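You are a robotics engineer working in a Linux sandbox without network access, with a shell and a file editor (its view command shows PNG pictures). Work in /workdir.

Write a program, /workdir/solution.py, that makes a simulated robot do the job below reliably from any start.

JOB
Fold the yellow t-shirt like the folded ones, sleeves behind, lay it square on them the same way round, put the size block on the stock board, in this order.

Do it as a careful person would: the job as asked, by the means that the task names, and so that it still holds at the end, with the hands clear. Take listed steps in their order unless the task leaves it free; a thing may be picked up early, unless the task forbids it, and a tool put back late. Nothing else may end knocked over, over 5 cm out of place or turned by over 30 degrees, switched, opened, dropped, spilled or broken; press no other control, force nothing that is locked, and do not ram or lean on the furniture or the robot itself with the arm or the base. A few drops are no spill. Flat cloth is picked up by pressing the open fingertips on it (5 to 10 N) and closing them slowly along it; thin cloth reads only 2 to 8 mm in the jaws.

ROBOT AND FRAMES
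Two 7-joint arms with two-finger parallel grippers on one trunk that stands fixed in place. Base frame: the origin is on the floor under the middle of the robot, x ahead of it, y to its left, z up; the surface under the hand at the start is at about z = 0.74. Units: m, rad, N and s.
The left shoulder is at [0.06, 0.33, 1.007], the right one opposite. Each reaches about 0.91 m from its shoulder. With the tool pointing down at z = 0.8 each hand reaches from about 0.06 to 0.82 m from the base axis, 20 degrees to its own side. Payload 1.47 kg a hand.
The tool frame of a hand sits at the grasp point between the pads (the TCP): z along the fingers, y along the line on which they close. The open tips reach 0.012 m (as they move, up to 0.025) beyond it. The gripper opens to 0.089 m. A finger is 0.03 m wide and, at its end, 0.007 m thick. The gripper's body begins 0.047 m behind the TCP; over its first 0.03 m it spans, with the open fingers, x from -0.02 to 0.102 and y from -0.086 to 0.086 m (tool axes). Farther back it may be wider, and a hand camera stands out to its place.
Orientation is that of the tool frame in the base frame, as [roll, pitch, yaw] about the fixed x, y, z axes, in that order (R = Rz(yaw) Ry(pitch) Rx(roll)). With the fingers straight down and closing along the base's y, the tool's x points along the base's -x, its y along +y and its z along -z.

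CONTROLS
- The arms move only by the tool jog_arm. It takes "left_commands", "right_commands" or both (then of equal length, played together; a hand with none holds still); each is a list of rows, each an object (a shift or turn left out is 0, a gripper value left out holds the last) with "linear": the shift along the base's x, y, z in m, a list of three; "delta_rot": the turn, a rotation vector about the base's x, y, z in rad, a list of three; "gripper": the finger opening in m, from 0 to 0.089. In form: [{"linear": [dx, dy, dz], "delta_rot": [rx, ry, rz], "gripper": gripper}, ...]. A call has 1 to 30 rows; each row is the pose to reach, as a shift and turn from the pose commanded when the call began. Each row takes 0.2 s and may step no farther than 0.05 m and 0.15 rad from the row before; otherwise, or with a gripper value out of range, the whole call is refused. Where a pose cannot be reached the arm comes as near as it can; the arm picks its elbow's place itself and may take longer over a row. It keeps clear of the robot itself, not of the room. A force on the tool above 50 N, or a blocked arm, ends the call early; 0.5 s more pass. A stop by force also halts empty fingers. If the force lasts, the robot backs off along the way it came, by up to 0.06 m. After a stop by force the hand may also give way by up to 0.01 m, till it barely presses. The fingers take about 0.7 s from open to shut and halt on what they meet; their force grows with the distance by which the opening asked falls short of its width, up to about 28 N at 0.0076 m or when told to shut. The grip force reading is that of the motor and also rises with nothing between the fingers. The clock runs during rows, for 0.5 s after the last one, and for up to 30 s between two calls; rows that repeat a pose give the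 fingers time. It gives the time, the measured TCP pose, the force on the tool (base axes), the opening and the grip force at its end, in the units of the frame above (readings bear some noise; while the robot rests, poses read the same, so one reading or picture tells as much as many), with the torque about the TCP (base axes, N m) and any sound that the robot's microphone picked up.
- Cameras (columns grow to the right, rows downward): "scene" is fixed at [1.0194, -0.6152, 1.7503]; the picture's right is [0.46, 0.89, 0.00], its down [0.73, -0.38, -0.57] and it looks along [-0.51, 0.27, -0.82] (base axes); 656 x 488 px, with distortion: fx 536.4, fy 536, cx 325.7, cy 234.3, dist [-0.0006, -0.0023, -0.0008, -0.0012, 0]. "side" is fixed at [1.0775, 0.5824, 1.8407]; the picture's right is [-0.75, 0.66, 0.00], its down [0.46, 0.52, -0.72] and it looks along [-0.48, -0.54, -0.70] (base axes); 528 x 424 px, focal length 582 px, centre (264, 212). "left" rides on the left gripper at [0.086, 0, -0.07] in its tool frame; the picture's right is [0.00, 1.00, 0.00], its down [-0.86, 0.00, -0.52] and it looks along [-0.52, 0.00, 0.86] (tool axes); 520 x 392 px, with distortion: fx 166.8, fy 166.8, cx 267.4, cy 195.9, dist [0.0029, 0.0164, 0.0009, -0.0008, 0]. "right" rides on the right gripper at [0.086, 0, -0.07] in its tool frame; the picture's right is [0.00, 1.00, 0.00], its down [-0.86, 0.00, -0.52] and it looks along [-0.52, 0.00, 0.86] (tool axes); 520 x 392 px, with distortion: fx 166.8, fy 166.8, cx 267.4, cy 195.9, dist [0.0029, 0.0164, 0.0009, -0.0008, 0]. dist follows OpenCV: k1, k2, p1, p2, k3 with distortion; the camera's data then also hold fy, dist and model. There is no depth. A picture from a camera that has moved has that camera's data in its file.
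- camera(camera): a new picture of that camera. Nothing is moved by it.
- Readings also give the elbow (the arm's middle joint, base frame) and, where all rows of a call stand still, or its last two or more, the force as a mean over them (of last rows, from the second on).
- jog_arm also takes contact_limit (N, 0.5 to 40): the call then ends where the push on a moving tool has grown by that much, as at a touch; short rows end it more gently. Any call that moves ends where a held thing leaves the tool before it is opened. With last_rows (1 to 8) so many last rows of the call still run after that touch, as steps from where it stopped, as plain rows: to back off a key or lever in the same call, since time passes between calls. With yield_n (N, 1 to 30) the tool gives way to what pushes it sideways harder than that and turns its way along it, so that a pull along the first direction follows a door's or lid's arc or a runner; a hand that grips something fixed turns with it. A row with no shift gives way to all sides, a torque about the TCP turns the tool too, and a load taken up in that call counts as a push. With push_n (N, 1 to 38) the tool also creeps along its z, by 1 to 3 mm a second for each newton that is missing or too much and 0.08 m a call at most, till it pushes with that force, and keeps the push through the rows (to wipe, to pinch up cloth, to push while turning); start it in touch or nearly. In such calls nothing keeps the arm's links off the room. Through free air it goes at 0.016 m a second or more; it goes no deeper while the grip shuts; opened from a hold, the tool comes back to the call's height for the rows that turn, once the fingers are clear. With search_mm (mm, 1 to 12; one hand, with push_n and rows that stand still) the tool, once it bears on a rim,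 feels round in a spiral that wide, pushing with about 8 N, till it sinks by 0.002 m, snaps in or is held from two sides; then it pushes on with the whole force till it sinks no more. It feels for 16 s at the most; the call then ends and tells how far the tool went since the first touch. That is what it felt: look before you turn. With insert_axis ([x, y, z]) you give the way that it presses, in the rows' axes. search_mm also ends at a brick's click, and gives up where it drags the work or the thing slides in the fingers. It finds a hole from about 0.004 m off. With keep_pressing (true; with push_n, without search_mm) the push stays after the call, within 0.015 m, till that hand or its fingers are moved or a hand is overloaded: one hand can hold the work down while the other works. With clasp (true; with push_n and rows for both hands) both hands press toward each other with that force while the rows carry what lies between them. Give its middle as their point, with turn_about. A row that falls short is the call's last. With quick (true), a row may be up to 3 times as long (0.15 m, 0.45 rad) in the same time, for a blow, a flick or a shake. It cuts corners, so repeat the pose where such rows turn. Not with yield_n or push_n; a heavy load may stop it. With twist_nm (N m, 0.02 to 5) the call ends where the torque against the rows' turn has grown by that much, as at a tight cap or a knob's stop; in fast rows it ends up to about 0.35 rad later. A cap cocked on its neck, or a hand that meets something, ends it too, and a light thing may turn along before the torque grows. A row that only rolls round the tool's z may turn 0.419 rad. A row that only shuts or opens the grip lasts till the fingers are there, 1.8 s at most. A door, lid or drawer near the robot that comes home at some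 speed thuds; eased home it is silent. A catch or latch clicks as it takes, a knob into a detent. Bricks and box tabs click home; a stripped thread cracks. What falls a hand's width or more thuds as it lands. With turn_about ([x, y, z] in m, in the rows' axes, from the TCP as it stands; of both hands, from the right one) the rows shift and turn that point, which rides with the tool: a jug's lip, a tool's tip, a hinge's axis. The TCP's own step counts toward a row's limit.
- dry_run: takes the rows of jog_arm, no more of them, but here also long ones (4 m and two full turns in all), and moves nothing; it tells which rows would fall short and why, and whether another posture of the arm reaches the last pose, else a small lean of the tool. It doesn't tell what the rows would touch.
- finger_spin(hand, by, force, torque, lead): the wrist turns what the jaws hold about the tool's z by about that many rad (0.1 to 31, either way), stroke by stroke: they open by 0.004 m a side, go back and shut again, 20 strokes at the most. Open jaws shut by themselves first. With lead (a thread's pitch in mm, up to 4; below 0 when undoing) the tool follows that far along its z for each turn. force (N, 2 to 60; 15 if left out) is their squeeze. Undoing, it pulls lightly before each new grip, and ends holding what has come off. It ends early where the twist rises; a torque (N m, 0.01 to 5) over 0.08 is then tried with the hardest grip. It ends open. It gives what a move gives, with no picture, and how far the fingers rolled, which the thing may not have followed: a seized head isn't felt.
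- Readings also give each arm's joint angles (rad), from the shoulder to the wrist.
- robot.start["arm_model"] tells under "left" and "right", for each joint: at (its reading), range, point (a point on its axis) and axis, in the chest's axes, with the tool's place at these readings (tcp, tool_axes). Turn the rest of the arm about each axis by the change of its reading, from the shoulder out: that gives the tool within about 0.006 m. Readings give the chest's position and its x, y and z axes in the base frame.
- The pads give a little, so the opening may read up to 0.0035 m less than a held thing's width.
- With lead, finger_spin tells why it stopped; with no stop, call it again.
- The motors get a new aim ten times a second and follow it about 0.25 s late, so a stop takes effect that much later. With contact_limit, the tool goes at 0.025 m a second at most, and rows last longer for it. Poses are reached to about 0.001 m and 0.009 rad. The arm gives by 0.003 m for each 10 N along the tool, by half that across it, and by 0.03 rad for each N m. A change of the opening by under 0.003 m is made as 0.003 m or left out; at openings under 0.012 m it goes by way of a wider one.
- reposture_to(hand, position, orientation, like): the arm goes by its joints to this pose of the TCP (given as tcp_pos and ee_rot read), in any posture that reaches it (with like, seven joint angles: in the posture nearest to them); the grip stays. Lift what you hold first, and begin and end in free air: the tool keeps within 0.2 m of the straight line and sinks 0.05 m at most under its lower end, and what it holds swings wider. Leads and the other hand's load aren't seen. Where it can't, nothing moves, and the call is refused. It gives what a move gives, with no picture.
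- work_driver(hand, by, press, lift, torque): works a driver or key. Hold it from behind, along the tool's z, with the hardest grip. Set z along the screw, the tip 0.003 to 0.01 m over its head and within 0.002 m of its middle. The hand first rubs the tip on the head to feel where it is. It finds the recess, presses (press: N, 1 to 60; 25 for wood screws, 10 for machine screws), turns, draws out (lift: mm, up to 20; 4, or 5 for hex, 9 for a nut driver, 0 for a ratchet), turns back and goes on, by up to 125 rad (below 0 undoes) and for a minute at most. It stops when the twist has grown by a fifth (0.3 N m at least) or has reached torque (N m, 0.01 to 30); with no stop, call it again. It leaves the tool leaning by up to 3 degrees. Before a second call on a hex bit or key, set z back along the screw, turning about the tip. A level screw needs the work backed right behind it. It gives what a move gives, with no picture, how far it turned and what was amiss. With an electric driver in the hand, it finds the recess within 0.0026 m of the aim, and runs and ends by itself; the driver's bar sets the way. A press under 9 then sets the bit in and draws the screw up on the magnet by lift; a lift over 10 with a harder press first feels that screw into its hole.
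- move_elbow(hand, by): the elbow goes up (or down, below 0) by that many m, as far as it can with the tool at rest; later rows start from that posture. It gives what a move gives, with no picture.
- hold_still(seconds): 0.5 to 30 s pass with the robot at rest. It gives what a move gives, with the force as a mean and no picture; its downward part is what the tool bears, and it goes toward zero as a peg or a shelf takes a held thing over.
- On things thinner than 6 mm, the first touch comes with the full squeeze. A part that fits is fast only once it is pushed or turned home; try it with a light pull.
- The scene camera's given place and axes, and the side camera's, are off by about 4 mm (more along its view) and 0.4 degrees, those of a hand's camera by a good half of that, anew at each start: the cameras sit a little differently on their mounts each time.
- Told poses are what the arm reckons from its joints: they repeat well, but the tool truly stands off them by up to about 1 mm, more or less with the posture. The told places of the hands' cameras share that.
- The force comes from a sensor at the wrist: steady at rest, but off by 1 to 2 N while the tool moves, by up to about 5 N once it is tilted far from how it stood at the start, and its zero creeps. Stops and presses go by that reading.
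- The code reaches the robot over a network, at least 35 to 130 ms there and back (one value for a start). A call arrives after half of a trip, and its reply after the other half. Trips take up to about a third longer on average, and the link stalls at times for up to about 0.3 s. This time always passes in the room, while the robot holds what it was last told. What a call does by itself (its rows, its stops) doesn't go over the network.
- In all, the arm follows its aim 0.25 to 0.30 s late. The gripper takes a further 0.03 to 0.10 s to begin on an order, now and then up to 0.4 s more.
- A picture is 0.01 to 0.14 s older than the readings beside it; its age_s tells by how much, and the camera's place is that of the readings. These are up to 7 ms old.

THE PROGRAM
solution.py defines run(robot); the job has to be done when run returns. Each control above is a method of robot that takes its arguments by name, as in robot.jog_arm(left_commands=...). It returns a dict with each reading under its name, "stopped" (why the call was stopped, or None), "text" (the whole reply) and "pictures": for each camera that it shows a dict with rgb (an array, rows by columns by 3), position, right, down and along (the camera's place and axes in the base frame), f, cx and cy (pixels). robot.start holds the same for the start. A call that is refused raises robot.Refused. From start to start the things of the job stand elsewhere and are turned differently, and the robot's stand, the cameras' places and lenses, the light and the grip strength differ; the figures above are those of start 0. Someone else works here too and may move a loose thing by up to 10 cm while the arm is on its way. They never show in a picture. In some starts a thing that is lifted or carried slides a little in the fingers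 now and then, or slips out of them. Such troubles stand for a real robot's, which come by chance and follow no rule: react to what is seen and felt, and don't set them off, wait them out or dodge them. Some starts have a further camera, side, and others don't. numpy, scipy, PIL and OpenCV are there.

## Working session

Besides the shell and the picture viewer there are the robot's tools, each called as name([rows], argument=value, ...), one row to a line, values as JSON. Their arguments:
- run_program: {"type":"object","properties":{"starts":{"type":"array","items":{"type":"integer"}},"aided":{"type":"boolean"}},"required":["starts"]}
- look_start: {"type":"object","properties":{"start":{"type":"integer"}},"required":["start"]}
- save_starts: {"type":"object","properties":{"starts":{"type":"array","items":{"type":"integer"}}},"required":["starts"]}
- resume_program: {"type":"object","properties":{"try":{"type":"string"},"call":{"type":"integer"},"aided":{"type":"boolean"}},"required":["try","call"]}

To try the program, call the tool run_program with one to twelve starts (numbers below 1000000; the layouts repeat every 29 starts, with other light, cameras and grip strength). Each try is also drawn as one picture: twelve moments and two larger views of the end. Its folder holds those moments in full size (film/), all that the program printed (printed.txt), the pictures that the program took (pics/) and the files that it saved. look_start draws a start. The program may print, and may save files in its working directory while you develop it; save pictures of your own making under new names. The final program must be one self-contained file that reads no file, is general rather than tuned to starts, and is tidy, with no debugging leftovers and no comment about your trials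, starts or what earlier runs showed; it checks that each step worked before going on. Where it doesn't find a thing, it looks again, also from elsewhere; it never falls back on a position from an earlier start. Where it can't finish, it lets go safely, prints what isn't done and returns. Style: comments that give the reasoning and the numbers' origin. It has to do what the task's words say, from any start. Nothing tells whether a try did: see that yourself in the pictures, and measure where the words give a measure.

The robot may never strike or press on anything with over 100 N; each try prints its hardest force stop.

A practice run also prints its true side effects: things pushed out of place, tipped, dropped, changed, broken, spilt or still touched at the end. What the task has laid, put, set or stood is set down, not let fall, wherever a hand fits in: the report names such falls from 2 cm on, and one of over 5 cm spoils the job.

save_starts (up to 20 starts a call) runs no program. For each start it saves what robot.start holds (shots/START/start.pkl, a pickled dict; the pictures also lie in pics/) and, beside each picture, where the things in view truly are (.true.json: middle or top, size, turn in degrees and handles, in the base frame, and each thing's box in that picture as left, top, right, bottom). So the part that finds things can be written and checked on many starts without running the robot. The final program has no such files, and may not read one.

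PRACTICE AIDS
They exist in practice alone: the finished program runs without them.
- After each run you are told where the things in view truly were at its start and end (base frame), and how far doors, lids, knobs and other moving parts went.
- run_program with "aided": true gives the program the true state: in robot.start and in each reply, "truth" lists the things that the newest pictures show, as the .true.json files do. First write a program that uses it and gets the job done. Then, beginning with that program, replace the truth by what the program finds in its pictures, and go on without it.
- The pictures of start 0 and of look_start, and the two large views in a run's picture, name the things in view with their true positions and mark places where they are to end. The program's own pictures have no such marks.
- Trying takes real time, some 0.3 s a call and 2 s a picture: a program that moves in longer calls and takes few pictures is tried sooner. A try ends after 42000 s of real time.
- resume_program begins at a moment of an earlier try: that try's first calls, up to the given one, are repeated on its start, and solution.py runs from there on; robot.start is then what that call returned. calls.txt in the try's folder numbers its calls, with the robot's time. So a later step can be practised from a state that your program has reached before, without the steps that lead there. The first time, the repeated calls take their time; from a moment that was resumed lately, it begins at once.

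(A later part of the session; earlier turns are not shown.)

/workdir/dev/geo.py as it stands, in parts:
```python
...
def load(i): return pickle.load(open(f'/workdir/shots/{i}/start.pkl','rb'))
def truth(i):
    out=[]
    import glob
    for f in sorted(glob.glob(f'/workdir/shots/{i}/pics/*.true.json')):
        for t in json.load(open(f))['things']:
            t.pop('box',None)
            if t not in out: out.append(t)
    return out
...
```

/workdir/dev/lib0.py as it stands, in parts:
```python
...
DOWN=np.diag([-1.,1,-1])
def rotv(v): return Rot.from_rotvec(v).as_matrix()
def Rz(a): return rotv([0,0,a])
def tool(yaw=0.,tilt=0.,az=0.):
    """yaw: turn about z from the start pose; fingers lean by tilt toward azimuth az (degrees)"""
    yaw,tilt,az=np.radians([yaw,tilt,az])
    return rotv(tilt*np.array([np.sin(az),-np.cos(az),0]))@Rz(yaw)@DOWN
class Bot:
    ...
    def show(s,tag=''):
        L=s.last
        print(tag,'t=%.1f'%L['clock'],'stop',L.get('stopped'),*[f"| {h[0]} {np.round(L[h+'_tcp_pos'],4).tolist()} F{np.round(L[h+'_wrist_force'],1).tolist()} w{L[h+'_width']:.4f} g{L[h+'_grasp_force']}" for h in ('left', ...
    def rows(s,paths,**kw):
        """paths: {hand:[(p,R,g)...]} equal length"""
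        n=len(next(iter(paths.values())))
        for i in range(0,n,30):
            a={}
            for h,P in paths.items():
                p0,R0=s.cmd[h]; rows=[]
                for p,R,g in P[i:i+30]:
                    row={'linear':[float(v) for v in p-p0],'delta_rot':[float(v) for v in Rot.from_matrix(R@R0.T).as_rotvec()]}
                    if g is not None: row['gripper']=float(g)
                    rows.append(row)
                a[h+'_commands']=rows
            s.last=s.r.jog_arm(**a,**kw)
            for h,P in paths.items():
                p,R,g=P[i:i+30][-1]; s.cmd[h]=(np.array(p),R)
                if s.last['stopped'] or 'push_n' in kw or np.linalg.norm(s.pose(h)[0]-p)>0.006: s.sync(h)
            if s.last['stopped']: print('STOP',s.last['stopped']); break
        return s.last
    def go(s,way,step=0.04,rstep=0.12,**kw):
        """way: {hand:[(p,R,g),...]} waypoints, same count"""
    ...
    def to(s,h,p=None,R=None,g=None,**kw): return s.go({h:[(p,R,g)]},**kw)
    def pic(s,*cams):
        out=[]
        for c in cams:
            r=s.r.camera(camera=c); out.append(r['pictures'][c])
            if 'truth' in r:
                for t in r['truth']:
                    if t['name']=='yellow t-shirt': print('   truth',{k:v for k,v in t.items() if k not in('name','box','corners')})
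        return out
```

```bash
cd /workdir; ls -R runs/003_start13 | head -60; cat runs/003_start13/calls.txt | cut -c1-200; head -70 runs/003_start13/printed.txt | cut -c1-260
```

```text
runs/003_start13:
calls.txt
film
film.png
pics
printed.txt
solution.py

runs/003_start13/film:
00_0s.png
01_6s.png
02_6s.png
03_12s.png
04_12s.png
05_15s.png
06_15s.png
07_18s.png
08_18s.png
09_22s.png
10_22s.png
11_22s.png

runs/003_start13/pics:
000_left.json
000_left.png
000_right.json
000_right.png
000_scene.json
000_scene.png
000_side.json
000_side.png
005_right.json
005_right.png
008_right.json
008_right.png
010_scene.json
010_scene.png
012_scene.json
012_scene.png
015_scene.json
015_scene.png
016_right.json
016_right.png
1 3.5 s jog_arm
2 4.5 s jog_arm
3 5.8 s jog_arm
4 6.0 s camera
5 12.5 s jog_arm
6 12.6 s camera
7 14.9 s jog_arm
8 15.0 s camera
9 17.9 s jog_arm
10 18.1 s camera
11 20.2 s jog_arm
12 21.5 s jog_arm
13 21.7 s camera
14 21.8 s camera
[{'name': 'yellow t-shirt', 'centre': [0.619, -0.255, 0.742], 'corners': [[0.845, -0.081, 0.742], [0.495, -0.007, 0.742], [0.513, -0.512, 0.743], [0.857, -0.413, 0.742]], 'top_z': 0.748, 'own_corners': [[0.845, -0.081, 0.742], [0.857, -0.413, 0.742], [0.513, -
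above t=3.5 stop None | l [0.45, -0.0504, 0.9002] F[-0.2, -0.1, 0.0] w0.0888 g0.1 | r [0.6597, -0.4203, 0.8007] F[-0.2, 0.2, 0.1] w0.0500 g0.0
clock: 3.5
left_tcp_pos: [0.45, -0.0504, 0.9002]
left_ee_rot: [3.141, 0.0, 3.141]
left_wrist_force: [-0.2, -0.1, 0.0]
left_wrist_torque: [0.01, -0.03, 0.01]
left_width: 0.0888
left_grasp_force: 0.1
left_joint angles: [0.489, 0.326, 0.316, 1.838, -0.119, 0.995, -2.286]
left_elbow: [0.1771, 0.2491, 1.2691]
right_tcp_pos: [0.6597, -0.4203, 0.8007]
right_ee_rot: [3.14, 0.005, 3.142]
right_wrist_force: [-0.2, 0.2, 0.1]
right_wrist_torque: [-0.03, -0.05, -0.01]
right_width: 0.05
right_grasp_force: 0.0
right_joint angles: [-0.267, 0.649, 0.143, 1.628, -0.11, 0.867, 3.06]
right_elbow: [0.2731, -0.3809, 1.2088]
left joints allow a turn about the tool's z of: [0.873, -5.585]
right joints allow a turn about the tool's z of: [0.524, -6.283]
chest position: [-0.0001, 0.0002, 1.0071]
chest axes: [[1.0, 0.0, 0.0], [0.0, 1.0, 0.0], [0.0, 0.0, 1.0]]
dict_keys(['stopped', 'text', 'clock', 'left_tcp_pos', 'left_ee_rot', 'left_wrist_force', 'left_wrist_torque', 'left_width', 'left_grasp_force', 'left_joint angles', 'left_elbow', 'right_tcp_pos', 'right_ee_rot', 'right_wrist_force', 'right_wrist_torque', 'rig
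low t=4.5 stop None | l [0.4501, -0.0504, 0.9002] F[0.1, 0.0, -0.1] w0.0888 g0.0 | r [0.6599, -0.4207, 0.7702] F[-0.2, 0.3, 0.0] w0.0500 g0.1
STOP stopped in row 3 (right hand): the force on the tool changed by as much as was asked; the commanded pose now lies on the row's line, as far along as the tool got
touch t=5.8 stop stopped in row 3 (right hand): the force on the tool changed by as much as was asked; the commanded pose now lies on the row's line, as far along as the tool got | l [0.4501, -0.0503, 0.9002] F[0.0, -0.3, 0.0] w0.0888 g0.1 | r [0.6607, -0.4202
clock: 5.8
left_tcp_pos: [0.4501, -0.0503, 0.9002]
left_ee_rot: [3.141, 0.0, 3.141]
left_wrist_force: [0.0, -0.3, 0.0]
left_wrist_torque: [0.04, 0.0, 0.01]
left_width: 0.0888
left_grasp_force: 0.1
left_joint angles: [0.489, 0.326, 0.316, 1.838, -0.119, 0.995, -2.286]
left_elbow: [0.1771, 0.2491, 1.2691]
right_tcp_pos: [0.6607, -0.4202, 0.7666]
right_ee_rot: [3.138, 0.0, 3.14]
right_wrist_force: [0.1, -0.1, 2.0]
right_wrist_torque: [0.01, 0.0, 0.0]
right_width: 0.05
right_grasp_force: 0.2
right_joint angles: [-0.15, 0.712, 0.0, 1.625, 0.005, 0.806, 2.99]
right_elbow: [0.288, -0.3649, 1.1951]
right joints allow a turn about the tool's z of: [0.524, -6.283]
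chest position: [-0.0002, 0.0002, 1.0071]
chest axes: [[1.0, 0.0, 0.0001], [0.0, 1.0, 0.0], [-0.0001, 0.0, 1.0]]
stopped in row 3 (right hand): the force on the tool changed by as much as was asked; the commanded pose now lies on the row's line, as far along as the tool got
   truth {'centre': [0.62, -0.255, 0.742], 'top_z': 0.747, 'own_corners': [[0.845, -0.081, 0.742], [0.857, -0.413, 0.742], [0.514, -0.511, 0.743], [0.495, -0.007, 0.742]], 'lies_open': 1.0, 'neck': [0.418, -0.263, 0.742]}
pinched t=12.5 stop None | l [0.45, -0.0503, 0.9002] F[0.1, -0.2, -0.1] w0.0888 g0.1 | r [0.6611, -0.419, 0.7682] F[0.6, 1.0, 5.8] w0.0041 g28.2
clock: 12.5
left_tcp_pos: [0.45, -0.0503, 0.9002]
left_ee_rot: [3.141, 0.0, 3.141]
left_wrist_force: [0.1, -0.2, -0.1]
left_mean force: [-0.04, -0.19, 0.02]
left_wrist_torque: [0.03, 0.01, 0.0]
left_width: 0.0888
left_grasp_force: 0.1
left_joint angles: [0.489, 0.326, 0.316, 1.838, -0.119, 0.995, -2.286]
left_elbow: [0.1771, 0.2491, 1.2691]
right_tcp_pos: [0.6611, -0.419, 0.7682]
right_ee_rot: [-3.14, 0.006, -3.14]
right_wrist_force: [0.6, 1.0, 5.8]
right_mean force: [-0.29, 1.62, 6.96]
right_wrist_torque: [0.02, 0.0, -0.01]
right_width: 0.0041
right_grasp_force: 28.2
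right_joint angles: [-0.141, 0.703, -0.005, 1.634, 0.003, 0.796, 2.99]
right_elbow: [0.2868, -0.3631, 1.196]
right joints allow a turn about the tool's z of: [0.524, -6.283]
```

View /workdir/runs/003_start13/film.png

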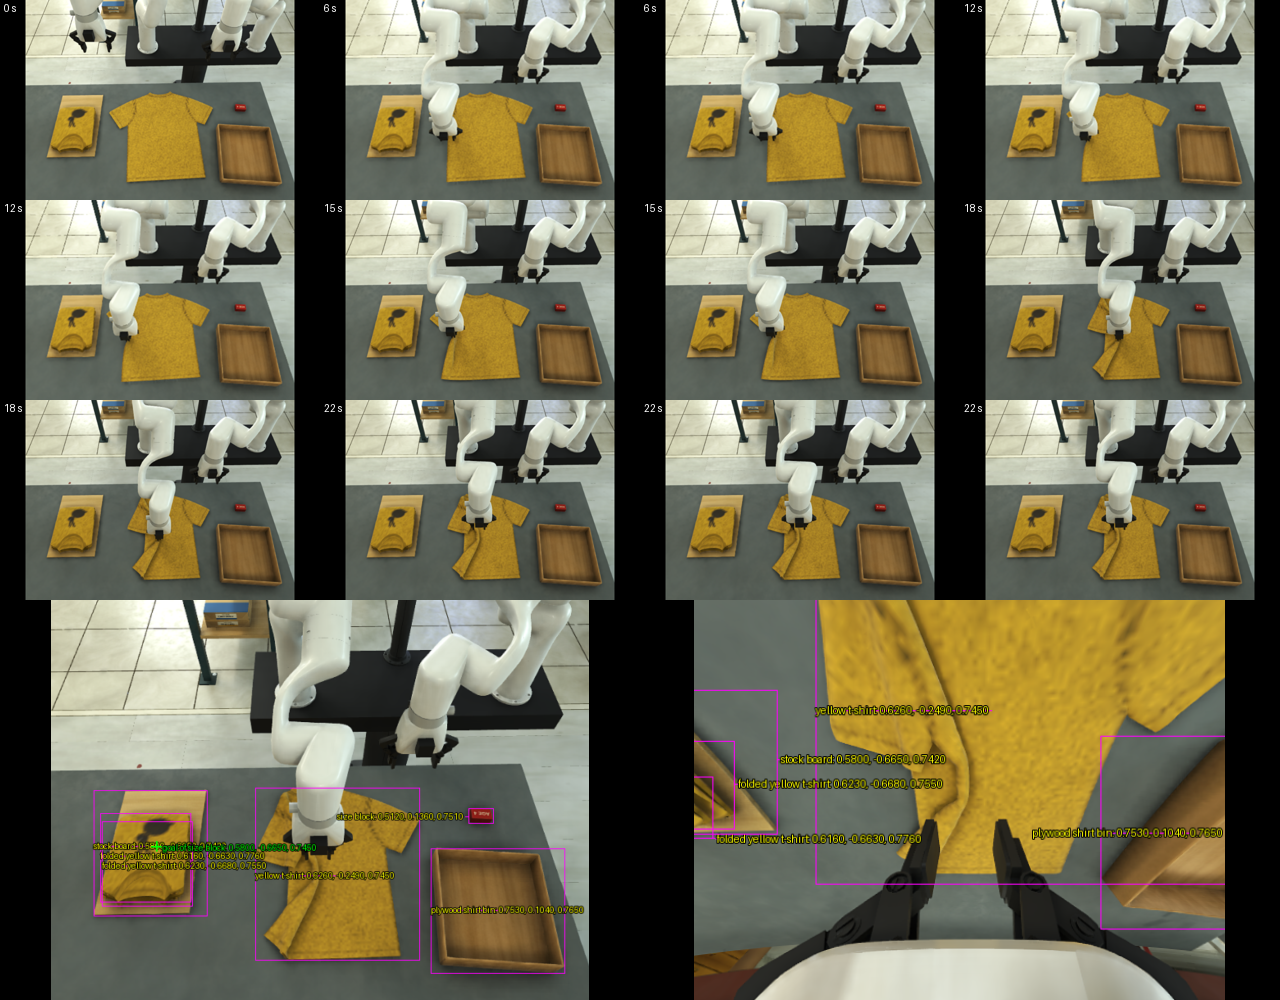

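View /workdir/dev/m2.png

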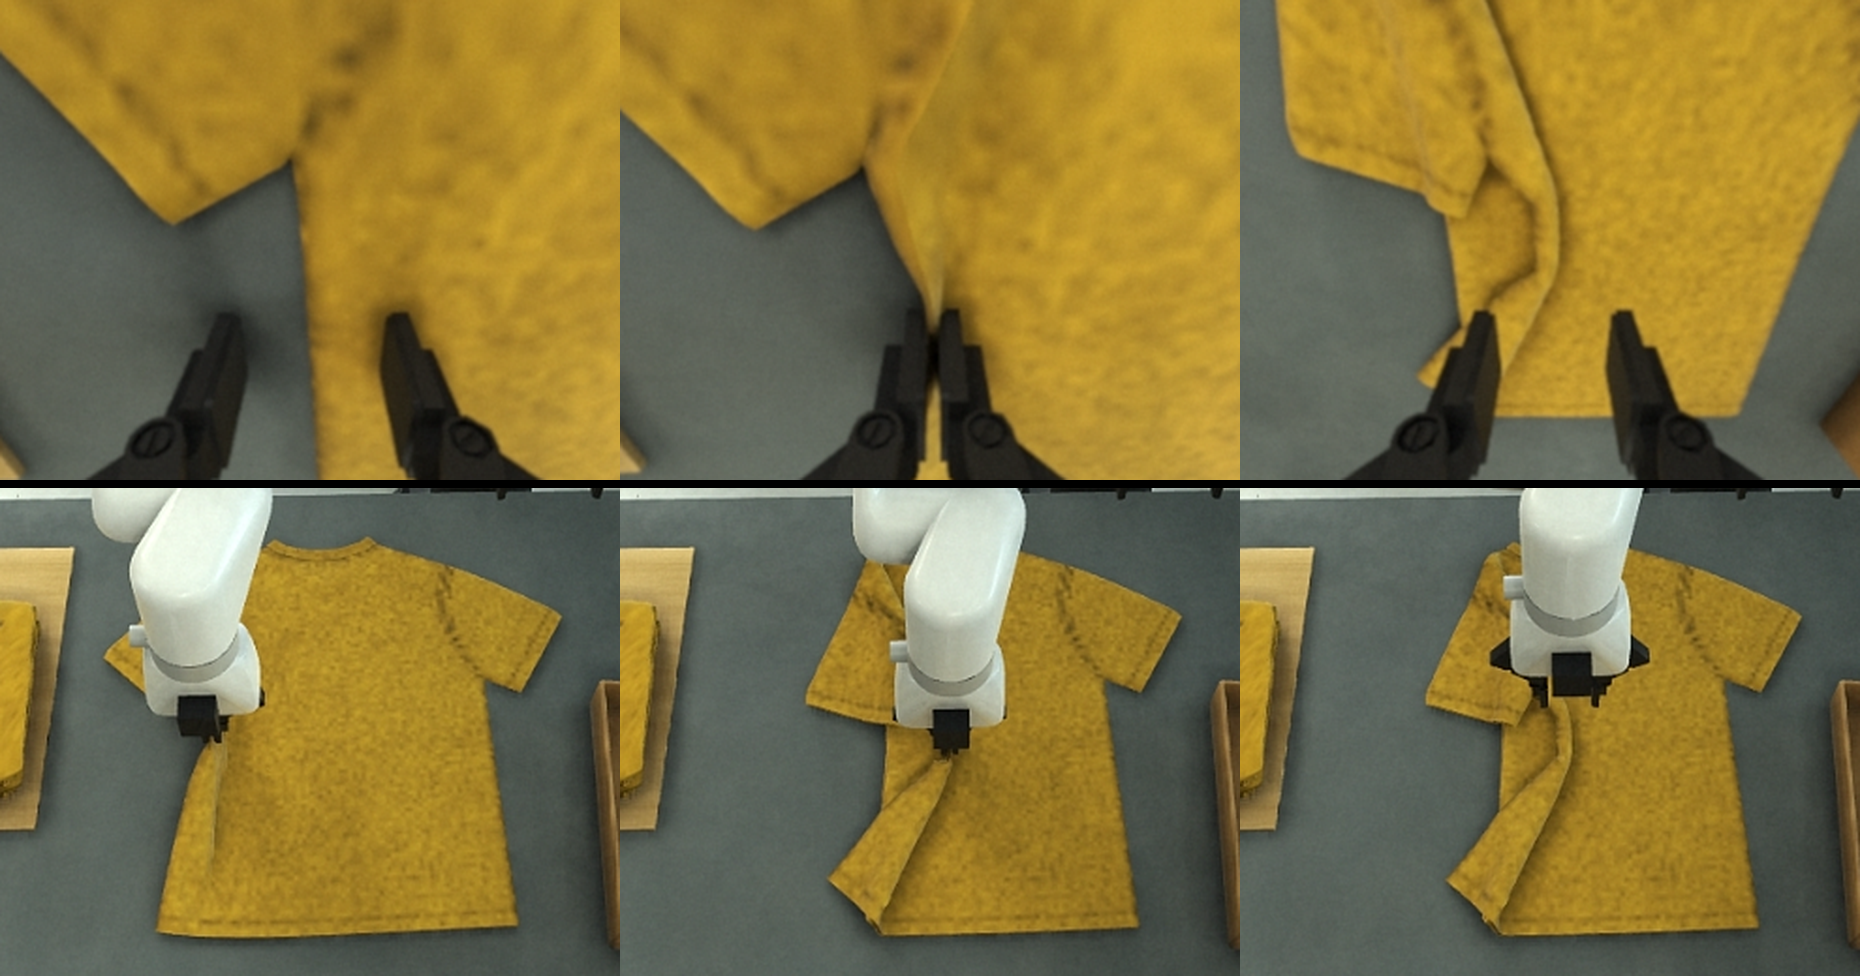

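```bash
cd /workdir; cat >> dev/lib0.py <<'E'
ZT=0.74
def unit(v): v=np.asarray(v,float); return v/np.linalg.norm(v)
def ext(w): return np.interp(w,[0,0.03,0.05,0.07,0.089],[0.025,0.0245,0.0225,0.018,0.012])
def tip2tcp(p,R,w=0.): return np.asarray(p,float)-R[:,2]*ext(w)
def closing(d,near=0.):
    """yaw (deg) nearest to near at which the jaws close along d"""
    y=np.degrees(np.arctan2(d[1],d[0]))-90
    return near+(y-near+90)%180-90
class Frame:
    def __init__(s,o,u): s.o=np.array(o[:2],float); s.u=unit(u[:2]); s.v=np.array([-s.u[1],s.u[0]])
    def __call__(s,u,v,h=0.): return np.r_[s.o+u*s.u+v*s.v,ZT+h]
    def d(s,u,v): return np.r_[unit(u*s.u+v*s.v),0]
def true_frame(T):
    t=[t for t in T if t['name']=='yellow t-shirt'][0]; c=np.array(t['own_corners']); o=(c[0]+c[1])/2
    return Frame(o,np.array(t['neck'])-o)
T0=time.time()
def _show(s,tag=''):
    L=s.last
    print(tag,'t=%.1f'%L['clock'],'real %.0f'%(time.time()-T0),'STOPPED' if L.get('stopped') else '',*[f"| {h[0]} {np.round(L[h+'_tcp_pos'],4).tolist()} F{np.round(L[h+'_wrist_force'],1).tolist()} w{L[h+'_width']:.4f}" for h in ('left','right')],flush=True)
Bot.show=_show
def pinch(b,G,push=6,n=6):
    """G: {hand:(inner point, outward dir, opening, R)}"""
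    b.go({h:[(tip2tcp(p+d*w/2+[0,0,0.06],R,w),R,w),(tip2tcp(p+d*w/2+[0,0,0.005],R,w),R,w)] for h,(p,d,w,R) in G.items()},step=0.05,rstep=0.14); b.show('above')
    paths={}
    for h,(p,d,w,R) in G.items():
        z=np.array([0,0,0.003]); P=[(tip2tcp(p+d*w/2+z,R,w),R,w)]*3
        for g in np.linspace(w,0,n+1)[1:]: P.append((tip2tcp(p+d*max(g,0.004)/2+z,R,w),R,g))
        paths[h]=P
    b.rows(paths,push_n=push); b.show('pinched')
def arc(b,A,n=12,hk=0.8,tilt=30,hend=0.012):
    """A: {hand:(tip start, tip end)}"""
    paths={}
    for h,(p,q) in A.items():
        R0=b.cmd[h][1]; d=unit(np.r_[(q-p)[:2],0]); r=np.linalg.norm((q-p)[:2])/2; P=[]
        ax=np.cross([0,0,1],d)
        for t in np.linspace(0,1,n+1)[1:]:
            a=np.pi*t; s=(1-np.cos(a))/2*0.5+t*0.5
            x=p+(q-p)*s; x[2]=ZT+0.003+hend*t+hk*r*np.sin(a)
            R=rotv(ax*np.radians(tilt)*t)@R0
            P.append((tip2tcp(x,R),R,None))
        paths[h]=P
    b.rows(paths); b.show('arc')
def release(b,D,w=0.022):
    way={}
    for h,d in D.items():
        p,R=b.cmd[h]; way[h]=[(p+[0,0,0.002],R,w),(p+[0,0,0.004],R,w),(p+d*0.03+[0,0,0.012],R,w),(p+d*0.04+[0,0,0.08],R,w)]
    b.go(way); b.show('released')
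E
cat > dev/e2.py <<'E'
def which(robot):
    t=[t for t in robot.start['truth'] if t['name']=='size block'][0]['centre']
    return {(0.512,0.136):'A',(0.517,0.131):'B',(0.482,0.118):'C',(0.479,0.115):'D'}[tuple(t[:2])]
def run(robot):
    b=Bot(robot); F=true_frame(robot.start['truth']); e=which(robot); print(e)
    if e=='A':
        c=F(0.24,0); c1=np.array([0.60,-0.26,ZT]); w=0.07
        rel={'left':np.array([-0.15,0.07,0]),'right':np.array([0.14,-0.09,0])}; y0={'left':45,'right':45}
        b.go({h:[(tip2tcp(c+rel[h]+[0,0,0.05],DOWN,w),tool(y0[h]),w),(tip2tcp(c+rel[h]+[0,0,0.005],DOWN,w),None,w)] for h in rel},step=0.05,rstep=0.14); b.show('above')
        for t0,t1 in ((0,0.5),(0.5,1)):
            b.rows({h:[(np.r_[(c+(c1-c)*t+Rz(-t*np.pi/2)@rel[h])[:2],b.cmd[h][0][2]],tool(y0[h]-90*t),w) for t in ([0,0] if t0==0 else [])+list(np.linspace(t0,t1,9)[1:])] for h in rel},push_n=4); b.show('turn'); b.pic('scene')
        b.go({h:[(b.cmd[h][0]+[0,0,0.05],None,None),([0.35,0.1 if h=='left' else -0.55,0.95],None,None)] for h in rel},step=0.05); b.show('up'); b.pic('scene')
    if e=='B':
        c=F(0.24,0); c1=np.array([0.60,-0.26,ZT]); w=0.089; h='right'
        b.go({h:[(tip2tcp(c+[0,0,0.05],DOWN,w),tool(90),w),(tip2tcp(c+[0,0,0.005],DOWN,w),None,w)]},step=0.05,rstep=0.14); b.show('above')
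        for t0,t1 in ((0,0.5),(0.5,1)):
            b.rows({h:[(np.r_[(c+(c1-c)*t)[:2],b.cmd[h][0][2]],tool(90-90*t),w) for t in ([0,0] if t0==0 else [])+list(np.linspace(t0,t1,9)[1:])]},push_n=4); b.show('turn'); b.pic('scene')
        b.go({h:[(b.cmd[h][0]+[0,0,0.05],None,None),([0.35,-0.55,0.95],None,None)]},step=0.05); b.show('up'); b.pic('scene')
    if e=='C':
        h='right'; vf=-0.09
        p=F(0.315,-0.215); d=F.d(0,-1); pinch(b,{h:(p,d,0.035,tool(closing(d)))}); b.pic('right')
        arc(b,{h:(p,F(0.315,2*vf+0.215-0.005))},n=12); b.pic('right'); release(b,{h:-d}); b.pic('scene')
        p=F(0.02,-0.145); pinch(b,{h:(p,d,0.03,tool(closing(d)))}); b.pic('right')
        arc(b,{h:(p,F(0.02,2*vf+0.145-0.005))},n=8); b.pic('right'); release(b,{h:-d}); b.to(h,[0.35,-0.55,0.95],step=0.05); b.pic('scene')
    if e=='D':
        vf=0.09; d=F.d(0,1); pr=F(0.315,0.215); pl=F(0.02,0.145)
        Rr=rotv(-F.d(0,1)*np.radians(25))@tool(closing(d))
        pinch(b,{'right':(pr,d,0.035,Rr),'left':(pl,d,0.03,tool(closing(d)))}); b.pic('right','left')
        arc(b,{'right':(pr,F(0.315,2*vf-0.215+0.005)),'left':(pl,F(0.02,2*vf-0.145+0.005))},n=12); b.pic('scene'); release(b,{'left':-d,'right':-d})
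        b.go({h:[([0.35,0.1 if h=='left' else -0.55,0.95],None,None)] for h in ('left','right')},step=0.05); b.show('up'); b.pic('scene')
E
cat dev/lib0.py dev/e2.py > solution.py
cat > dev/fake.py <<'E'
"""Kinematics-only stand-in for the robot: catches crashes and refused rows before a slow try."""
import sys,numpy as np,importlib.util
sys.path.insert(0,'/workdir/dev')
from geo import *; from kin import *
class Fake:
    class Refused(Exception): pass
    def __init__(s,i):
        s.start=load(i); s.start['truth']=truth(i); s.S=dict(s.start); s.t=0
        s.arm={h:Arm(s.start,h) for h in('left','right')}; s.q={h:s.arm[h].q0.copy() for h in s.arm}
        s.P={h:(np.array(s.S[h+'_tcp_pos']),Rot.from_euler('xyz',s.S[h+'_ee_rot']).as_matrix()) for h in s.arm}
    def rep(s):
        s.S=dict(s.S); s.S['clock']=s.t; s.S['pictures']={}
        for h,(p,R) in s.P.items(): s.S[h+'_tcp_pos']=list(p); s.S[h+'_ee_rot']=list(Rot.from_matrix(R).as_euler('xyz')); s.S[h+'_joint angles']=list(s.q[h])
        return s.S
    def jog_arm(s,left_commands=None,right_commands=None,**kw):
        if left_commands and right_commands: assert len(left_commands)==len(right_commands)
        for h,rows in(('left',left_commands),('right',right_commands)):
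            if not rows: continue
            assert len(rows)<=30; p0,R0=s.P[h]; pl,Rl=p0,R0; worst=0
            for r in rows:
                p=p0+r.get('linear',[0,0,0]); R=Rot.from_rotvec(r.get('delta_rot',[0,0,0])).as_matrix()@R0
                k=3 if kw.get('quick') else 1
                assert np.linalg.norm(p-pl)<=0.05001*k,('step',h,np.linalg.norm(p-pl)); assert Rot.from_matrix(R@Rl.T).magnitude()<=0.1501*k,('turn',h)
                if 'gripper' in r: assert 0<=r['gripper']<=0.089; s.S[h+'_width']=max(r['gripper'],0.004)
                s.q[h],e=s.arm[h].ik(p,R,s.q[h],60)
                if e>worst: worst=e;wp=p
                pl,Rl=p,R
            if worst>0.002: print('   FAKE: short',h,round(worst,3),np.round(wp,3),np.round(s.q[h],2))
            s.P[h]=(p,R); n=len(rows)
        s.t+=0.2*n+0.65; return s.rep()
    def camera(s,camera):
        s.t+=0.15; r=s.rep(); r['pictures']={camera:s.start['pictures'][camera]}; return r
if __name__=='__main__':
    for i in sys.argv[1:]:
        sp=importlib.util.spec_from_file_location('sol','/workdir/solution.py'); m=importlib.util.module_from_spec(sp); sp.loader.exec_module(m)
        print('== start',i); m.run(Fake(int(i)))
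E
python3 dev/fake.py 13 3 7 18 | grep -v truth | cut -c1-170
```

```text
== start 13
A
above t=2.9 real 0  | l [0.4611, -0.1853, 0.763] F[0.0, 0.0, 0.0] w0.0700 | r [0.7511, -0.3453, 0.763] F[0.0, 0.0, 0.0] w0.0700
turn t=5.5 real 0  | l [0.549, -0.1021, 0.763] F[0.0, 0.0, 0.0] w0.0700 | r [0.6409, -0.4203, 0.763] F[0.0, 0.0, 0.0] w0.0700
   FAKE: short left 0.085 [ 0.67  -0.11   0.763] [ 0.56  1.3   0.24  0.61 -0.25  1.27 -3.05]
turn t=7.9 real 0  | l [0.67, -0.11, 0.763] F[0.0, 0.0, 0.0] w0.0700 | r [0.51, -0.4, 0.763] F[0.0, 0.0, 0.0] w0.0700
   FAKE: short left 0.617 [0.35 0.1  0.95] [ 1.57  2.06  0.04 -0.05 -1.44  2.2  -3.05]
up t=10.7 real 0  | l [0.35, 0.1, 0.95] F[0.0, 0.0, 0.0] w0.0700 | r [0.35, -0.55, 0.95] F[0.0, 0.0, 0.0] w0.0700
== start 3
B
above t=3.2 real 0  | l [0.4628, -0.0082, 1.0536] F[0.0, 0.0, 0.0] w0.0889 | r [0.64, -0.2551, 0.757] F[0.0, 0.0, 0.0] w0.0890
turn t=5.9 real 0  | l [0.4628, -0.0082, 1.0536] F[0.0, 0.0, 0.0] w0.0889 | r [0.62, -0.2575, 0.757] F[0.0, 0.0, 0.0] w0.0890
turn t=8.3 real 0  | l [0.4628, -0.0082, 1.0536] F[0.0, 0.0, 0.0] w0.0889 | r [0.6, -0.26, 0.757] F[0.0, 0.0, 0.0] w0.0890
up t=11.1 real 0  | l [0.4628, -0.0082, 1.0536] F[0.0, 0.0, 0.0] w0.0889 | r [0.35, -0.55, 0.95] F[0.0, 0.0, 0.0] w0.0890
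== start 7
C
above t=2.5 real 0  | l [0.5184, -0.0009, 1.0229] F[0.0, 0.0, 0.0] w0.0889 | r [0.7001, -0.4925, 0.769] F[0.0, 0.0, 0.0] w0.0350
pinched t=4.9 real 0  | l [0.5184, -0.0009, 1.0229] F[0.0, 0.0, 0.0] w0.0889 | r [0.7011, -0.477, 0.767] F[0.0, 0.0, 0.0] w0.0040
   FAKE: short right 0.028 [ 0.718 -0.218  0.777] [ 0.75  1.73 -1.9   0.79  1.39  1.71  3.05]
arc t=8.1 real 0  | l [0.5184, -0.0009, 1.0229] F[0.0, 0.0, 0.0] w0.0889 | r [0.7176, -0.218, 0.7767] F[0.0, 0.0, 0.0] w0.0040
   FAKE: short right 0.081 [ 0.72  -0.178  0.857] [ 0.6   1.57 -2.1   0.44  1.52  1.89  3.05]
released t=9.9 real 0  | l [0.5184, -0.0009, 1.0229] F[0.0, 0.0, 0.0] w0.0889 | r [0.7201, -0.1781, 0.8567] F[0.0, 0.0, 0.0] w0.0220
above t=12.7 real 0  | l [0.5184, -0.0009, 1.0229] F[0.0, 0.0, 0.0] w0.0889 | r [0.4103, -0.4014, 0.7695] F[0.0, 0.0, 0.0] w0.0300
pinched t=15.2 real 0  | l [0.5184, -0.0009, 1.0229] F[0.0, 0.0, 0.0] w0.0889 | r [0.4112, -0.3885, 0.7675] F[0.0, 0.0, 0.0] w0.0040
arc t=17.6 real 0  | l [0.5184, -0.0009, 1.0229] F[0.0, 0.0, 0.0] w0.0889 | r [0.4187, -0.2692, 0.7767] F[0.0, 0.0, 0.0] w0.0040
released t=19.4 real 0  | l [0.5184, -0.0009, 1.0229] F[0.0, 0.0, 0.0] w0.0889 | r [0.4213, -0.2293, 0.8567] F[0.0, 0.0, 0.0] w0.0220
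== start 18
D
   FAKE: short right 0.015 [ 0.714 -0.026  0.822] [-1.87 -1.55  1.72  1.35  1.54  0.99  3.05]
above t=3.5 real 0  | l [0.4268, -0.0869, 0.7695] F[0.0, 0.0, 0.0] w0.0300 | r [0.7142, -0.0256, 0.7668] F[0.0, 0.0, 0.0] w0.0350
   FAKE: short right 0.012 [ 0.714 -0.026  0.765] [-1.86 -1.57  1.71  1.4   1.58  1.    3.05]
pinched t=5.9 real 0  | l [0.4262, -0.0999, 0.7675] F[0.0, 0.0, 0.0] w0.0040 | r [0.7136, -0.0411, 0.7648] F[0.0, 0.0, 0.0] w0.0040
   FAKE: short left 0.117 [ 0.422 -0.219  0.777] [ 1.17  1.31 -0.28  0.62  0.02  1.77 -2.16]
arc t=9.3 real 0  | l [0.4216, -0.2193, 0.7767] F[0.0, 0.0, 0.0] w0.0040 | r [0.7031, -0.2992, 0.7746] F[0.0, 0.0, 0.0] w0.0040
   FAKE: short left 0.237 [ 0.42  -0.249  0.789] [ 1.16  1.32 -0.28  0.4   0.02  2.   -2.17]
released t=11.1 real 0  | l [0.42, -0.2593, 0.8567] F[0.0, 0.0, 0.0] w0.0220 | r [0.7015, -0.3392, 0.8546] F[0.0, 0.0, 0.0] w0.0220
   FAKE: short left 0.615 [0.35 0.1  0.95] [ 0.17  2.06 -0.6  -0.05 -0.34  3.11 -3.05]
up t=13.5 real 0  | l [0.35, 0.1, 0.95] F[0.0, 0.0, 0.0] w0.0220 | r [0.35, -0.55, 0.95] F[0.0, 0.0, 0.0] w0.0220
```

```bash
cd /workdir; python3 - <<'E'
s=open('dev/e2.py').read()
s=s.replace("print(e)\n","print(e)\n    def pre(Y): b.go({h:[(b.cmd[h][0]+[0.03,0,-0.02],tool(y/2),None),(b.cmd[h][0]+[0.06,0,-0.04],tool(y),None)] for h,y in Y.items()},rstep=0.42,quick=True); b.show('pre')\n")
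s=s.replace("y0={'left':45,'right':45}","y0={'left':135,'right':135}; pre(y0)")
s=s.replace("'left':np.array([-0.15,0.07,0])","'left':np.array([-0.17,0.05,0])")
s=s.replace("w=0.089; h='right'","w=0.089; h='right'; pre({h:135})").replace("tool(90),w)","tool(135),w)").replace("tool(90-90*t)","tool(135-90*t)")
s=s.replace("h='right'; vf=-0.09","h='right'; vf=-0.09; pre({h:180})").replace("closing(d)","closing(d,180)")
s=s.replace("vf=0.09; d=","pre({'left':180,'right':180}); vf=0.09; d=").replace("0.005))},n=12); b.pic('scene')","0.005))},n=12,tilt=0); b.pic('scene')")
s=s.replace("n=12); b.pic('right')","n=12,tilt=25); b.pic('right')")
open('dev/e2.py','w').write(s)
E
cat dev/lib0.py dev/e2.py > solution.py; python3 dev/fake.py 13 3 7 18 | grep -E "FAKE|==|Err"
```

```text
== start 13
== start 3
== start 7
== start 18
```

run_program(starts=[13,3,7,18], aided=true)

```text
start 13: the program ran to its end; ended at 14 s after 8 calls; force stops 0; side effects: none; picture: runs/004_start13/film.png
truly, at the start (base frame, m): yellow t-shirt middle [0.619, -0.255, 0.742], its own corners (two of the hem, then the upper outer ends) [[0.845, -0.081, 0.742], [0.857, -0.413, 0.742], [0.513, -0.512, 0.743], [0.495, -0.007, 0.742]], the middle of its top edge [0.417, -0.262, 0.742], 100% lying open; size block middle [0.512, 0.136, 0.751], turned -95.0 degrees; stock board top [0.58, -0.665, 0.745], turned -90.0 degrees; folded yellow t-shirt middle [0.616, -0.663, 0.776], turned -89.0 degrees; stock board middle [0.58, -0.665, 0.742], turned -90.0 degrees; folded yellow t-shirt middle [0.623, -0.668, 0.755], turned -91.0 degrees; plywood shirt bin middle [0.753, 0.104, 0.765], turned -95.0 degrees
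truly, at the end (base frame, m): yellow t-shirt middle [0.597, -0.266, 0.742], its own corners (two of the hem, then the upper outer ends) [[0.769, -0.493, 0.742], [0.439, -0.503, 0.744], [0.343, -0.161, 0.742], [0.826, -0.131, 0.741]], the middle of its top edge [0.592, -0.065, 0.742], 100% lying open; size block middle [0.512, 0.136, 0.751], turned -95.0 degrees; stock board top [0.58, -0.665, 0.745], turned -90.0 degrees; stock board middle [0.58, -0.665, 0.742], turned -90.0 degrees; folded yellow t-shirt middle [0.616, -0.663, 0.776], turned -89.0 degrees; folded yellow t-shirt middle [0.623, -0.668, 0.755], turned -91.0 degrees; plywood shirt bin middle [0.753, 0.104, 0.765], turned -95.0 degrees
A
pre t=1.9 real 4  | l [0.522, -0.0271, 1.0249] F[0.1, 0.2, 0.1] w0.0888 | r [0.4794, -0.5183, 1.0426] F[-0.1, 0.3, 0.4] w0.0888
above t=5.1 real 28  | l [0.4419, -0.2063, 0.7642] F[-0.2, 0.1, -0.1] w0.0700 | r [0.7511, -0.3452, 0.7632] F[-0.1, 1.3, 2.3] w0.0700
turn t=7.8 real 85  | l [0.5216, -0.1031, 0.7608] F[0.2, -0.3, 4.8] w0.0704 | r [0.6418, -0.4211, 0.7623] F[1.1, 0.9, 4.2] w0.0704
   truth {'centre': [0.609, -0.265, 0.743], 'top_z': 0.767, 'own_corners': [[0.892, -0.299, 0.742], [0.667, -0.544, 0.742], [0.355, -0.37, 0.742], [0.66, -0.011, 0.741]], 'lies_open': 1.0, 'neck': [0.464, -0.125, 0.742]}
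turn t=10.4 real 154  | l [0.6501, -0.0893, 0.7606] F[-0.1, 0.0, 3.2] w0.0704 | r [0.5103, -0.4008, 0.7622] F[1.3, 0.0, 3.7] w0.0704
   truth {'centre': [0.598, -0.266, 0.742], 'top_z': 0.764, 'own_corners': [[0.773, -0.491, 0.742], [0.44, -0.505, 0.742], [0.343, -0.161, 0.742], [0.824, -0.127, 0.741]], 'lies_open': 1.0, 'neck': [0.593, -0.064, 0.742]}
up t=14.1 real 187  | l [0.3501, 0.0999, 0.9455] F[0.0, 0.0, 0.0] w0.0700 | r [0.3494, -0.5482, 0.9487] F[-0.5, 0.2, 0.0] w0.0700
   truth {'centre': [0.597, -0.266, 0.742], 'top_z': 0.763, 'own_corners': [[0.769, -0.493, 0.742], [0.439, -0.503, 0.744], [0.343, -0.161, 0.742], [0.826, -0.131, 0.741]], 'lies_open': 1.0, 'neck': [0.592, -0.065, 0.742]}

start 3: the program ran to its end; ended at 13 s after 8 calls; force stops 0; side effects: none; picture: runs/004_start3/film.png
truly, at the start (base frame, m): yellow t-shirt middle [0.632, -0.255, 0.742], its own corners (two of the hem, then the upper outer ends) [[0.397, -0.418, 0.742], [0.403, -0.085, 0.742], [0.751, -0.005, 0.743], [0.743, -0.509, 0.742]], the middle of its top edge [0.834, -0.258, 0.742], 100% lying open; size block middle [0.517, 0.131, 0.751], turned -114.0 degrees; stock board top [0.58, -0.665, 0.745], turned -90.0 degrees; folded yellow t-shirt middle [0.616, -0.663, 0.776], turned -89.0 degrees; stock board middle [0.58, -0.665, 0.742], turned -90.0 degrees; folded yellow t-shirt middle [0.623, -0.668, 0.755], turned -91.0 degrees; plywood shirt bin middle [0.752, 0.141, 0.765], turned -97.0 degrees
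truly, at the end (base frame, m): yellow t-shirt middle [0.567, -0.314, 0.752], its own corners (two of the hem, then the upper outer ends) [[0.398, -0.365, 0.742], [0.55, -0.091, 0.744], [0.734, -0.268, 0.752], [0.516, -0.479, 0.741]], the middle of its top edge [0.652, -0.397, 0.749], 53% lying open; size block middle [0.517, 0.131, 0.751], turned -114.0 degrees; stock board top [0.58, -0.665, 0.745], turned -90.0 degrees; stock board middle [0.58, -0.665, 0.742], turned -90.0 degrees; folded yellow t-shirt middle [0.616, -0.663, 0.776], turned -89.0 degrees; folded yellow t-shirt middle [0.623, -0.668, 0.755], turned -91.0 degrees; plywood shirt bin middle [0.752, 0.141, 0.765], turned -97.0 degrees
B
pre t=1.9 real 4  | l [0.4628, -0.0082, 1.0536] F[-0.1, -0.1, 0.0] w0.0889 | r [0.5011, -0.4651, 0.9557] F[-0.1, 0.2, -0.1] w0.0889
above t=4.7 real 20  | l [0.4628, -0.0082, 1.0535] F[-0.1, -0.1, -0.1] w0.0889 | r [0.6406, -0.2554, 0.7576] F[-0.1, 0.0, -0.3] w0.0889
turn t=7.3 real 63  | l [0.4627, -0.0081, 1.0536] F[0.0, 0.1, 0.1] w0.0889 | r [0.6218, -0.2572, 0.7543] F[0.1, 0.6, 4.1] w0.0892
   truth {'centre': [0.615, -0.26, 0.745], 'top_z': 0.785, 'own_corners': [[0.401, -0.398, 0.742], [0.442, -0.067, 0.742], [0.77, -0.061, 0.743], [0.639, -0.501, 0.742]], 'lies_open': 0.87, 'neck': [0.792, -0.287, 0.742]}
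turn t=9.6 real 125  | l [0.4628, -0.0081, 1.0536] F[0.0, 0.1, 0.0] w0.0889 | r [0.6004, -0.2602, 0.7541] F[1.2, 0.0, 3.9] w0.0892
   truth {'centre': [0.593, -0.267, 0.747], 'top_z': 0.779, 'own_corners': [[0.416, -0.369, 0.743], [0.492, -0.052, 0.742], [0.787, -0.15, 0.743], [0.52, -0.467, 0.742]], 'lies_open': 0.69, 'neck': [0.728, -0.338, 0.742]}
up t=13.0 real 174  | l [0.4628, -0.0081, 1.0536] F[-0.1, -0.2, 0.1] w0.0889 | r [0.3489, -0.5495, 0.9467] F[0.0, 0.0, -0.1] w0.0889
   truth {'centre': [0.567, -0.314, 0.752], 'top_z': 0.791, 'own_corners': [[0.398, -0.365, 0.742], [0.55, -0.091, 0.744], [0.734, -0.268, 0.752], [0.516, -0.479, 0.741]], 'lies_open': 0.53, 'neck': [0.652, -0.397, 0.749]}

start 7: the program ran to its end; ended at 24 s after 16 calls; force stops 0; side effects: none; picture: runs/004_start7/film.png
truly, at the start (base frame, m): yellow t-shirt middle [0.632, -0.255, 0.742], its own corners (two of the hem, then the upper outer ends) [[0.39, -0.407, 0.742], [0.411, -0.074, 0.742], [0.763, -0.011, 0.743], [0.73, -0.515, 0.742]], the middle of its top edge [0.834, -0.268, 0.742], 100% lying open; size block middle [0.482, 0.118, 0.751], turned -103.0 degrees; stock board top [0.58, -0.665, 0.745], turned -90.0 degrees; folded yellow t-shirt middle [0.616, -0.663, 0.776], turned -89.0 degrees; stock board middle [0.58, -0.665, 0.742], turned -90.0 degrees; folded yellow t-shirt middle [0.623, -0.668, 0.755], turned -91.0 degrees; plywood shirt bin middle [0.755, 0.131, 0.765], turned -91.0 degrees
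truly, at the end (base frame, m): yellow t-shirt middle [0.634, -0.225, 0.744], its own corners (two of the hem, then the upper outer ends) [[0.401, -0.269, 0.757], [0.415, -0.078, 0.742], [0.764, -0.017, 0.742], [0.736, -0.224, 0.771]], the middle of its top edge [0.833, -0.275, 0.742], 78% lying open; size block middle [0.482, 0.118, 0.751], turned -103.0 degrees; stock board top [0.58, -0.665, 0.745], turned -90.0 degrees; stock board middle [0.58, -0.665, 0.742], turned -90.0 degrees; folded yellow t-shirt middle [0.616, -0.663, 0.776], turned -89.0 degrees; folded yellow t-shirt middle [0.623, -0.668, 0.755], turned -91.0 degrees; plywood shirt bin middle [0.755, 0.131, 0.765], turned -91.0 degrees
2, -0.2, -0.1] w0.0889 | r [0.477, -0.5131, 0.9563] F[0.1, 0.0, 0.2] w0.0889
above t=4.5 real 13  | l [0.5184, -0.0008, 1.0229] F[-0.1, -0.2, -0.2] w0.0889 | r [0.7007, -0.4923, 0.7696] F[0.3, 0.0, 0.1] w0.0350
pinched t=7.1 real 67  | l [0.5183, -0.0008, 1.0229] F[-0.2, -0.1, -0.3] w0.0889 | r [0.7022, -0.4797, 0.7672] F[0.4, -1.4, 5.7] w0.0023
   truth {'centre': [0.633, -0.26, 0.742], 'top_z': 0.758, 'own_corners': [[0.39, -0.41, 0.742], [0.415, -0.078, 0.742], [0.764, -0.017, 0.742], [0.732, -0.489, 0.741]], 'lies_open': 1.0, 'neck': [0.834, -0.275, 0.742]}
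arc t=10.3 real 146  | l [0.5183, -0.0008, 1.0229] F[-0.3, 0.2, 0.1] w0.0889 | r [0.7169, -0.2173, 0.7751] F[0.0, 0.1, 0.5] w0.0023
   truth {'centre': [0.635, -0.225, 0.744], 'top_z': 0.764, 'own_corners': [[0.401, -0.275, 0.759], [0.415, -0.078, 0.742], [0.764, -0.017, 0.742], [0.735, -0.242, 0.759]], 'lies_open': 0.78, 'neck': [0.833, -0.275, 0.742]}
released t=12.5 real 189  | l [0.5184, -0.0008, 1.0229] F[-0.2, 0.2, 0.0] w0.0889 | r [0.7183, -0.1779, 0.8531] F[0.2, 0.2, 0.0] w0.0217
   truth {'centre': [0.635, -0.225, 0.744], 'top_z': 0.775, 'own_corners': [[0.401, -0.277, 0.759], [0.415, -0.078, 0.742], [0.764, -0.017, 0.742], [0.737, -0.224, 0.771]], 'lies_open': 0.78, 'neck': [0.833, -0.275, 0.742]}
above t=15.4 real 200  | l [0.5185, -0.0009, 1.0229] F[-0.2, 0.0, 0.3] w0.0889 | r [0.4089, -0.3992, 0.7654] F[0.2, -0.1, 0.1] w0.0296
pinched t=17.8 real 206  | l [0.5183, -0.0009, 1.023] F[-0.5, -0.4, 0.5] w0.0889 | r [0.4098, -0.3865, 0.7647] F[-2.2, -2.1, 5.8] w0.0000
   truth {'centre': [0.635, -0.225, 0.744], 'top_z': 0.775, 'own_corners': [[0.401, -0.277, 0.759], [0.415, -0.078, 0.742], [0.764, -0.017, 0.742], [0.737, -0.224, 0.771]], 'lies_open': 0.78, 'neck': [0.833, -0.275, 0.742]}
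arc t=20.2 real 218  | l [0.5184, -0.0008, 1.0228] F[-0.2, 0.2, 0.2] w0.0889 | r [0.4193, -0.2677, 0.7748] F[0.3, 0.4, -0.2] w0.0000
   truth {'centre': [0.635, -0.225, 0.744], 'top_z': 0.775, 'own_corners': [[0.401, -0.271, 0.75], [0.415, -0.078, 0.742], [0.764, -0.017, 0.742], [0.737, -0.224, 0.771]], 'lies_open': 0.78, 'neck': [0.833, -0.275, 0.742]}
released t=22.1 real 239  | l [0.5184, -0.0009, 1.0229] F[-0.1, 0.1, 0.1] w0.0889 | r [0.4208, -0.2285, 0.8547] F[0.1, 0.0, -0.1] w0.0220
   truth {'centre': [0.634, -0.225, 0.744], 'top_z': 0.775, 'own_corners': [[0.401, -0.269, 0.757], [0.415, -0.078, 0.742], [0.764, -0.017, 0.742], [0.736, -0.224, 0.771]], 'lies_open': 0.78, 'neck': [0.833, -0.275, 0.742]}

start 18: the program ran to its end; ended at 21 s after 10 calls; force stops 0; side effects: none; picture: runs/004_start18/film.png
truly, at the start (base frame, m): yellow t-shirt middle [0.632, -0.255, 0.742], its own corners (two of the hem, then the upper outer ends) [[0.394, -0.412, 0.742], [0.407, -0.08, 0.742], [0.756, -0.008, 0.743], [0.737, -0.512, 0.742]], the middle of its top edge [0.834, -0.263, 0.742], 100% lying open; size block middle [0.479, 0.115, 0.751], turned -87.0 degrees; stock board top [0.58, -0.697, 0.745], turned -92.0 degrees
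truly, at the end (base frame, m): yellow t-shirt middle [0.629, -0.282, 0.744], its own corners (two of the hem, then the upper outer ends) [[0.4, -0.414, 0.742], [0.402, -0.213, 0.755], [0.714, -0.283, 0.777], [0.74, -0.5, 0.741]], the middle of its top edge [0.833, -0.251, 0.742], 79% lying open; size block middle [0.479, 0.115, 0.751], turned -87.0 degrees; stock board top [0.58, -0.697, 0.745], turned -92.0 degrees; stock board middle [0.58, -0.697, 0.742], turned -92.0 degrees; folded yellow t-shirt middle [0.615, -0.697, 0.776], turned -92.0 degrees; folded yellow t-shirt middle [0.623, -0.703, 0.755], turned -93.0 degrees
D
pre t=2.2 real 4  | l [0.522, -0.04, 0.9723] F[0.4, -0.1, 0.2] w0.0887 | r [0.3676, -0.4187, 0.98] F[0.3, -0.4, 0.1] w0.0887
above t=5.8 real 21  | l [0.4274, -0.0862, 0.7689] F[0.0, 0.1, 0.2] w0.0301 | r [0.7149, -0.0242, 0.7699] F[0.8, 0.3, 4.8] w0.0347
pinched t=13.0 real 205  | l [0.4281, -0.1003, 0.767] F[0.3, 1.7, 6.1] w0.0028 | r [0.714, -0.0381, 0.7701] F[0.2, 1.4, 6.0] w0.0028
   truth {'centre': [0.632, -0.251, 0.742], 'top_z': 0.757, 'own_corners': [[0.396, -0.409, 0.742], [0.408, -0.099, 0.741], [0.742, -0.015, 0.757], [0.737, -0.507, 0.742]], 'lies_open': 1.0, 'neck': [0.834, -0.258, 0.742]}
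   truth {'centre': [0.632, -0.251, 0.742], 'top_z': 0.757, 'own_corners': [[0.396, -0.409, 0.742], [0.408, -0.099, 0.741], [0.742, -0.015, 0.757], [0.737, -0.507, 0.742]], 'lies_open': 1.0, 'neck': [0.834, -0.258, 0.742]}
arc t=16.2 real 268  | l [0.42, -0.2067, 0.7774] F[0.3, -0.4, 0.4] w0.0025 | r [0.7028, -0.2902, 0.7729] F[0.0, 0.7, 3.9] w0.0028
   truth {'centre': [0.628, -0.285, 0.745], 'top_z': 0.766, 'own_corners': [[0.395, -0.411, 0.742], [0.4, -0.205, 0.751], [0.71, -0.271, 0.766], [0.739, -0.506, 0.741]], 'lies_open': 0.78, 'neck': [0.832, -0.255, 0.742]}
released t=18.7 real 307  | l [0.4184, -0.2461, 0.8564] F[-0.1, -0.1, -0.1] w0.0217 | r [0.7012, -0.3301, 0.8519] F[-0.1, 0.1, -0.1] w0.0217
up t=21.2 real 312  | l [0.3485, 0.1004, 0.9465] F[0.2, 0.0, 0.2] w0.0217 | r [0.3502, -0.5499, 0.9498] F[0.1, 0.0, 0.2] w0.0217
   truth {'centre': [0.629, -0.282, 0.744], 'top_z': 0.777, 'own_corners': [[0.4, -0.414, 0.742], [0.402, -0.213, 0.755], [0.714, -0.283, 0.777], [0.74, -0.5, 0.741]], 'lies_open': 0.79, 'neck': [0.833, -0.251, 0.742]}
```

```bash
cd /workdir; ls runs
```

```text
003_start13
004_start13
004_start18
004_start3
004_start7
```

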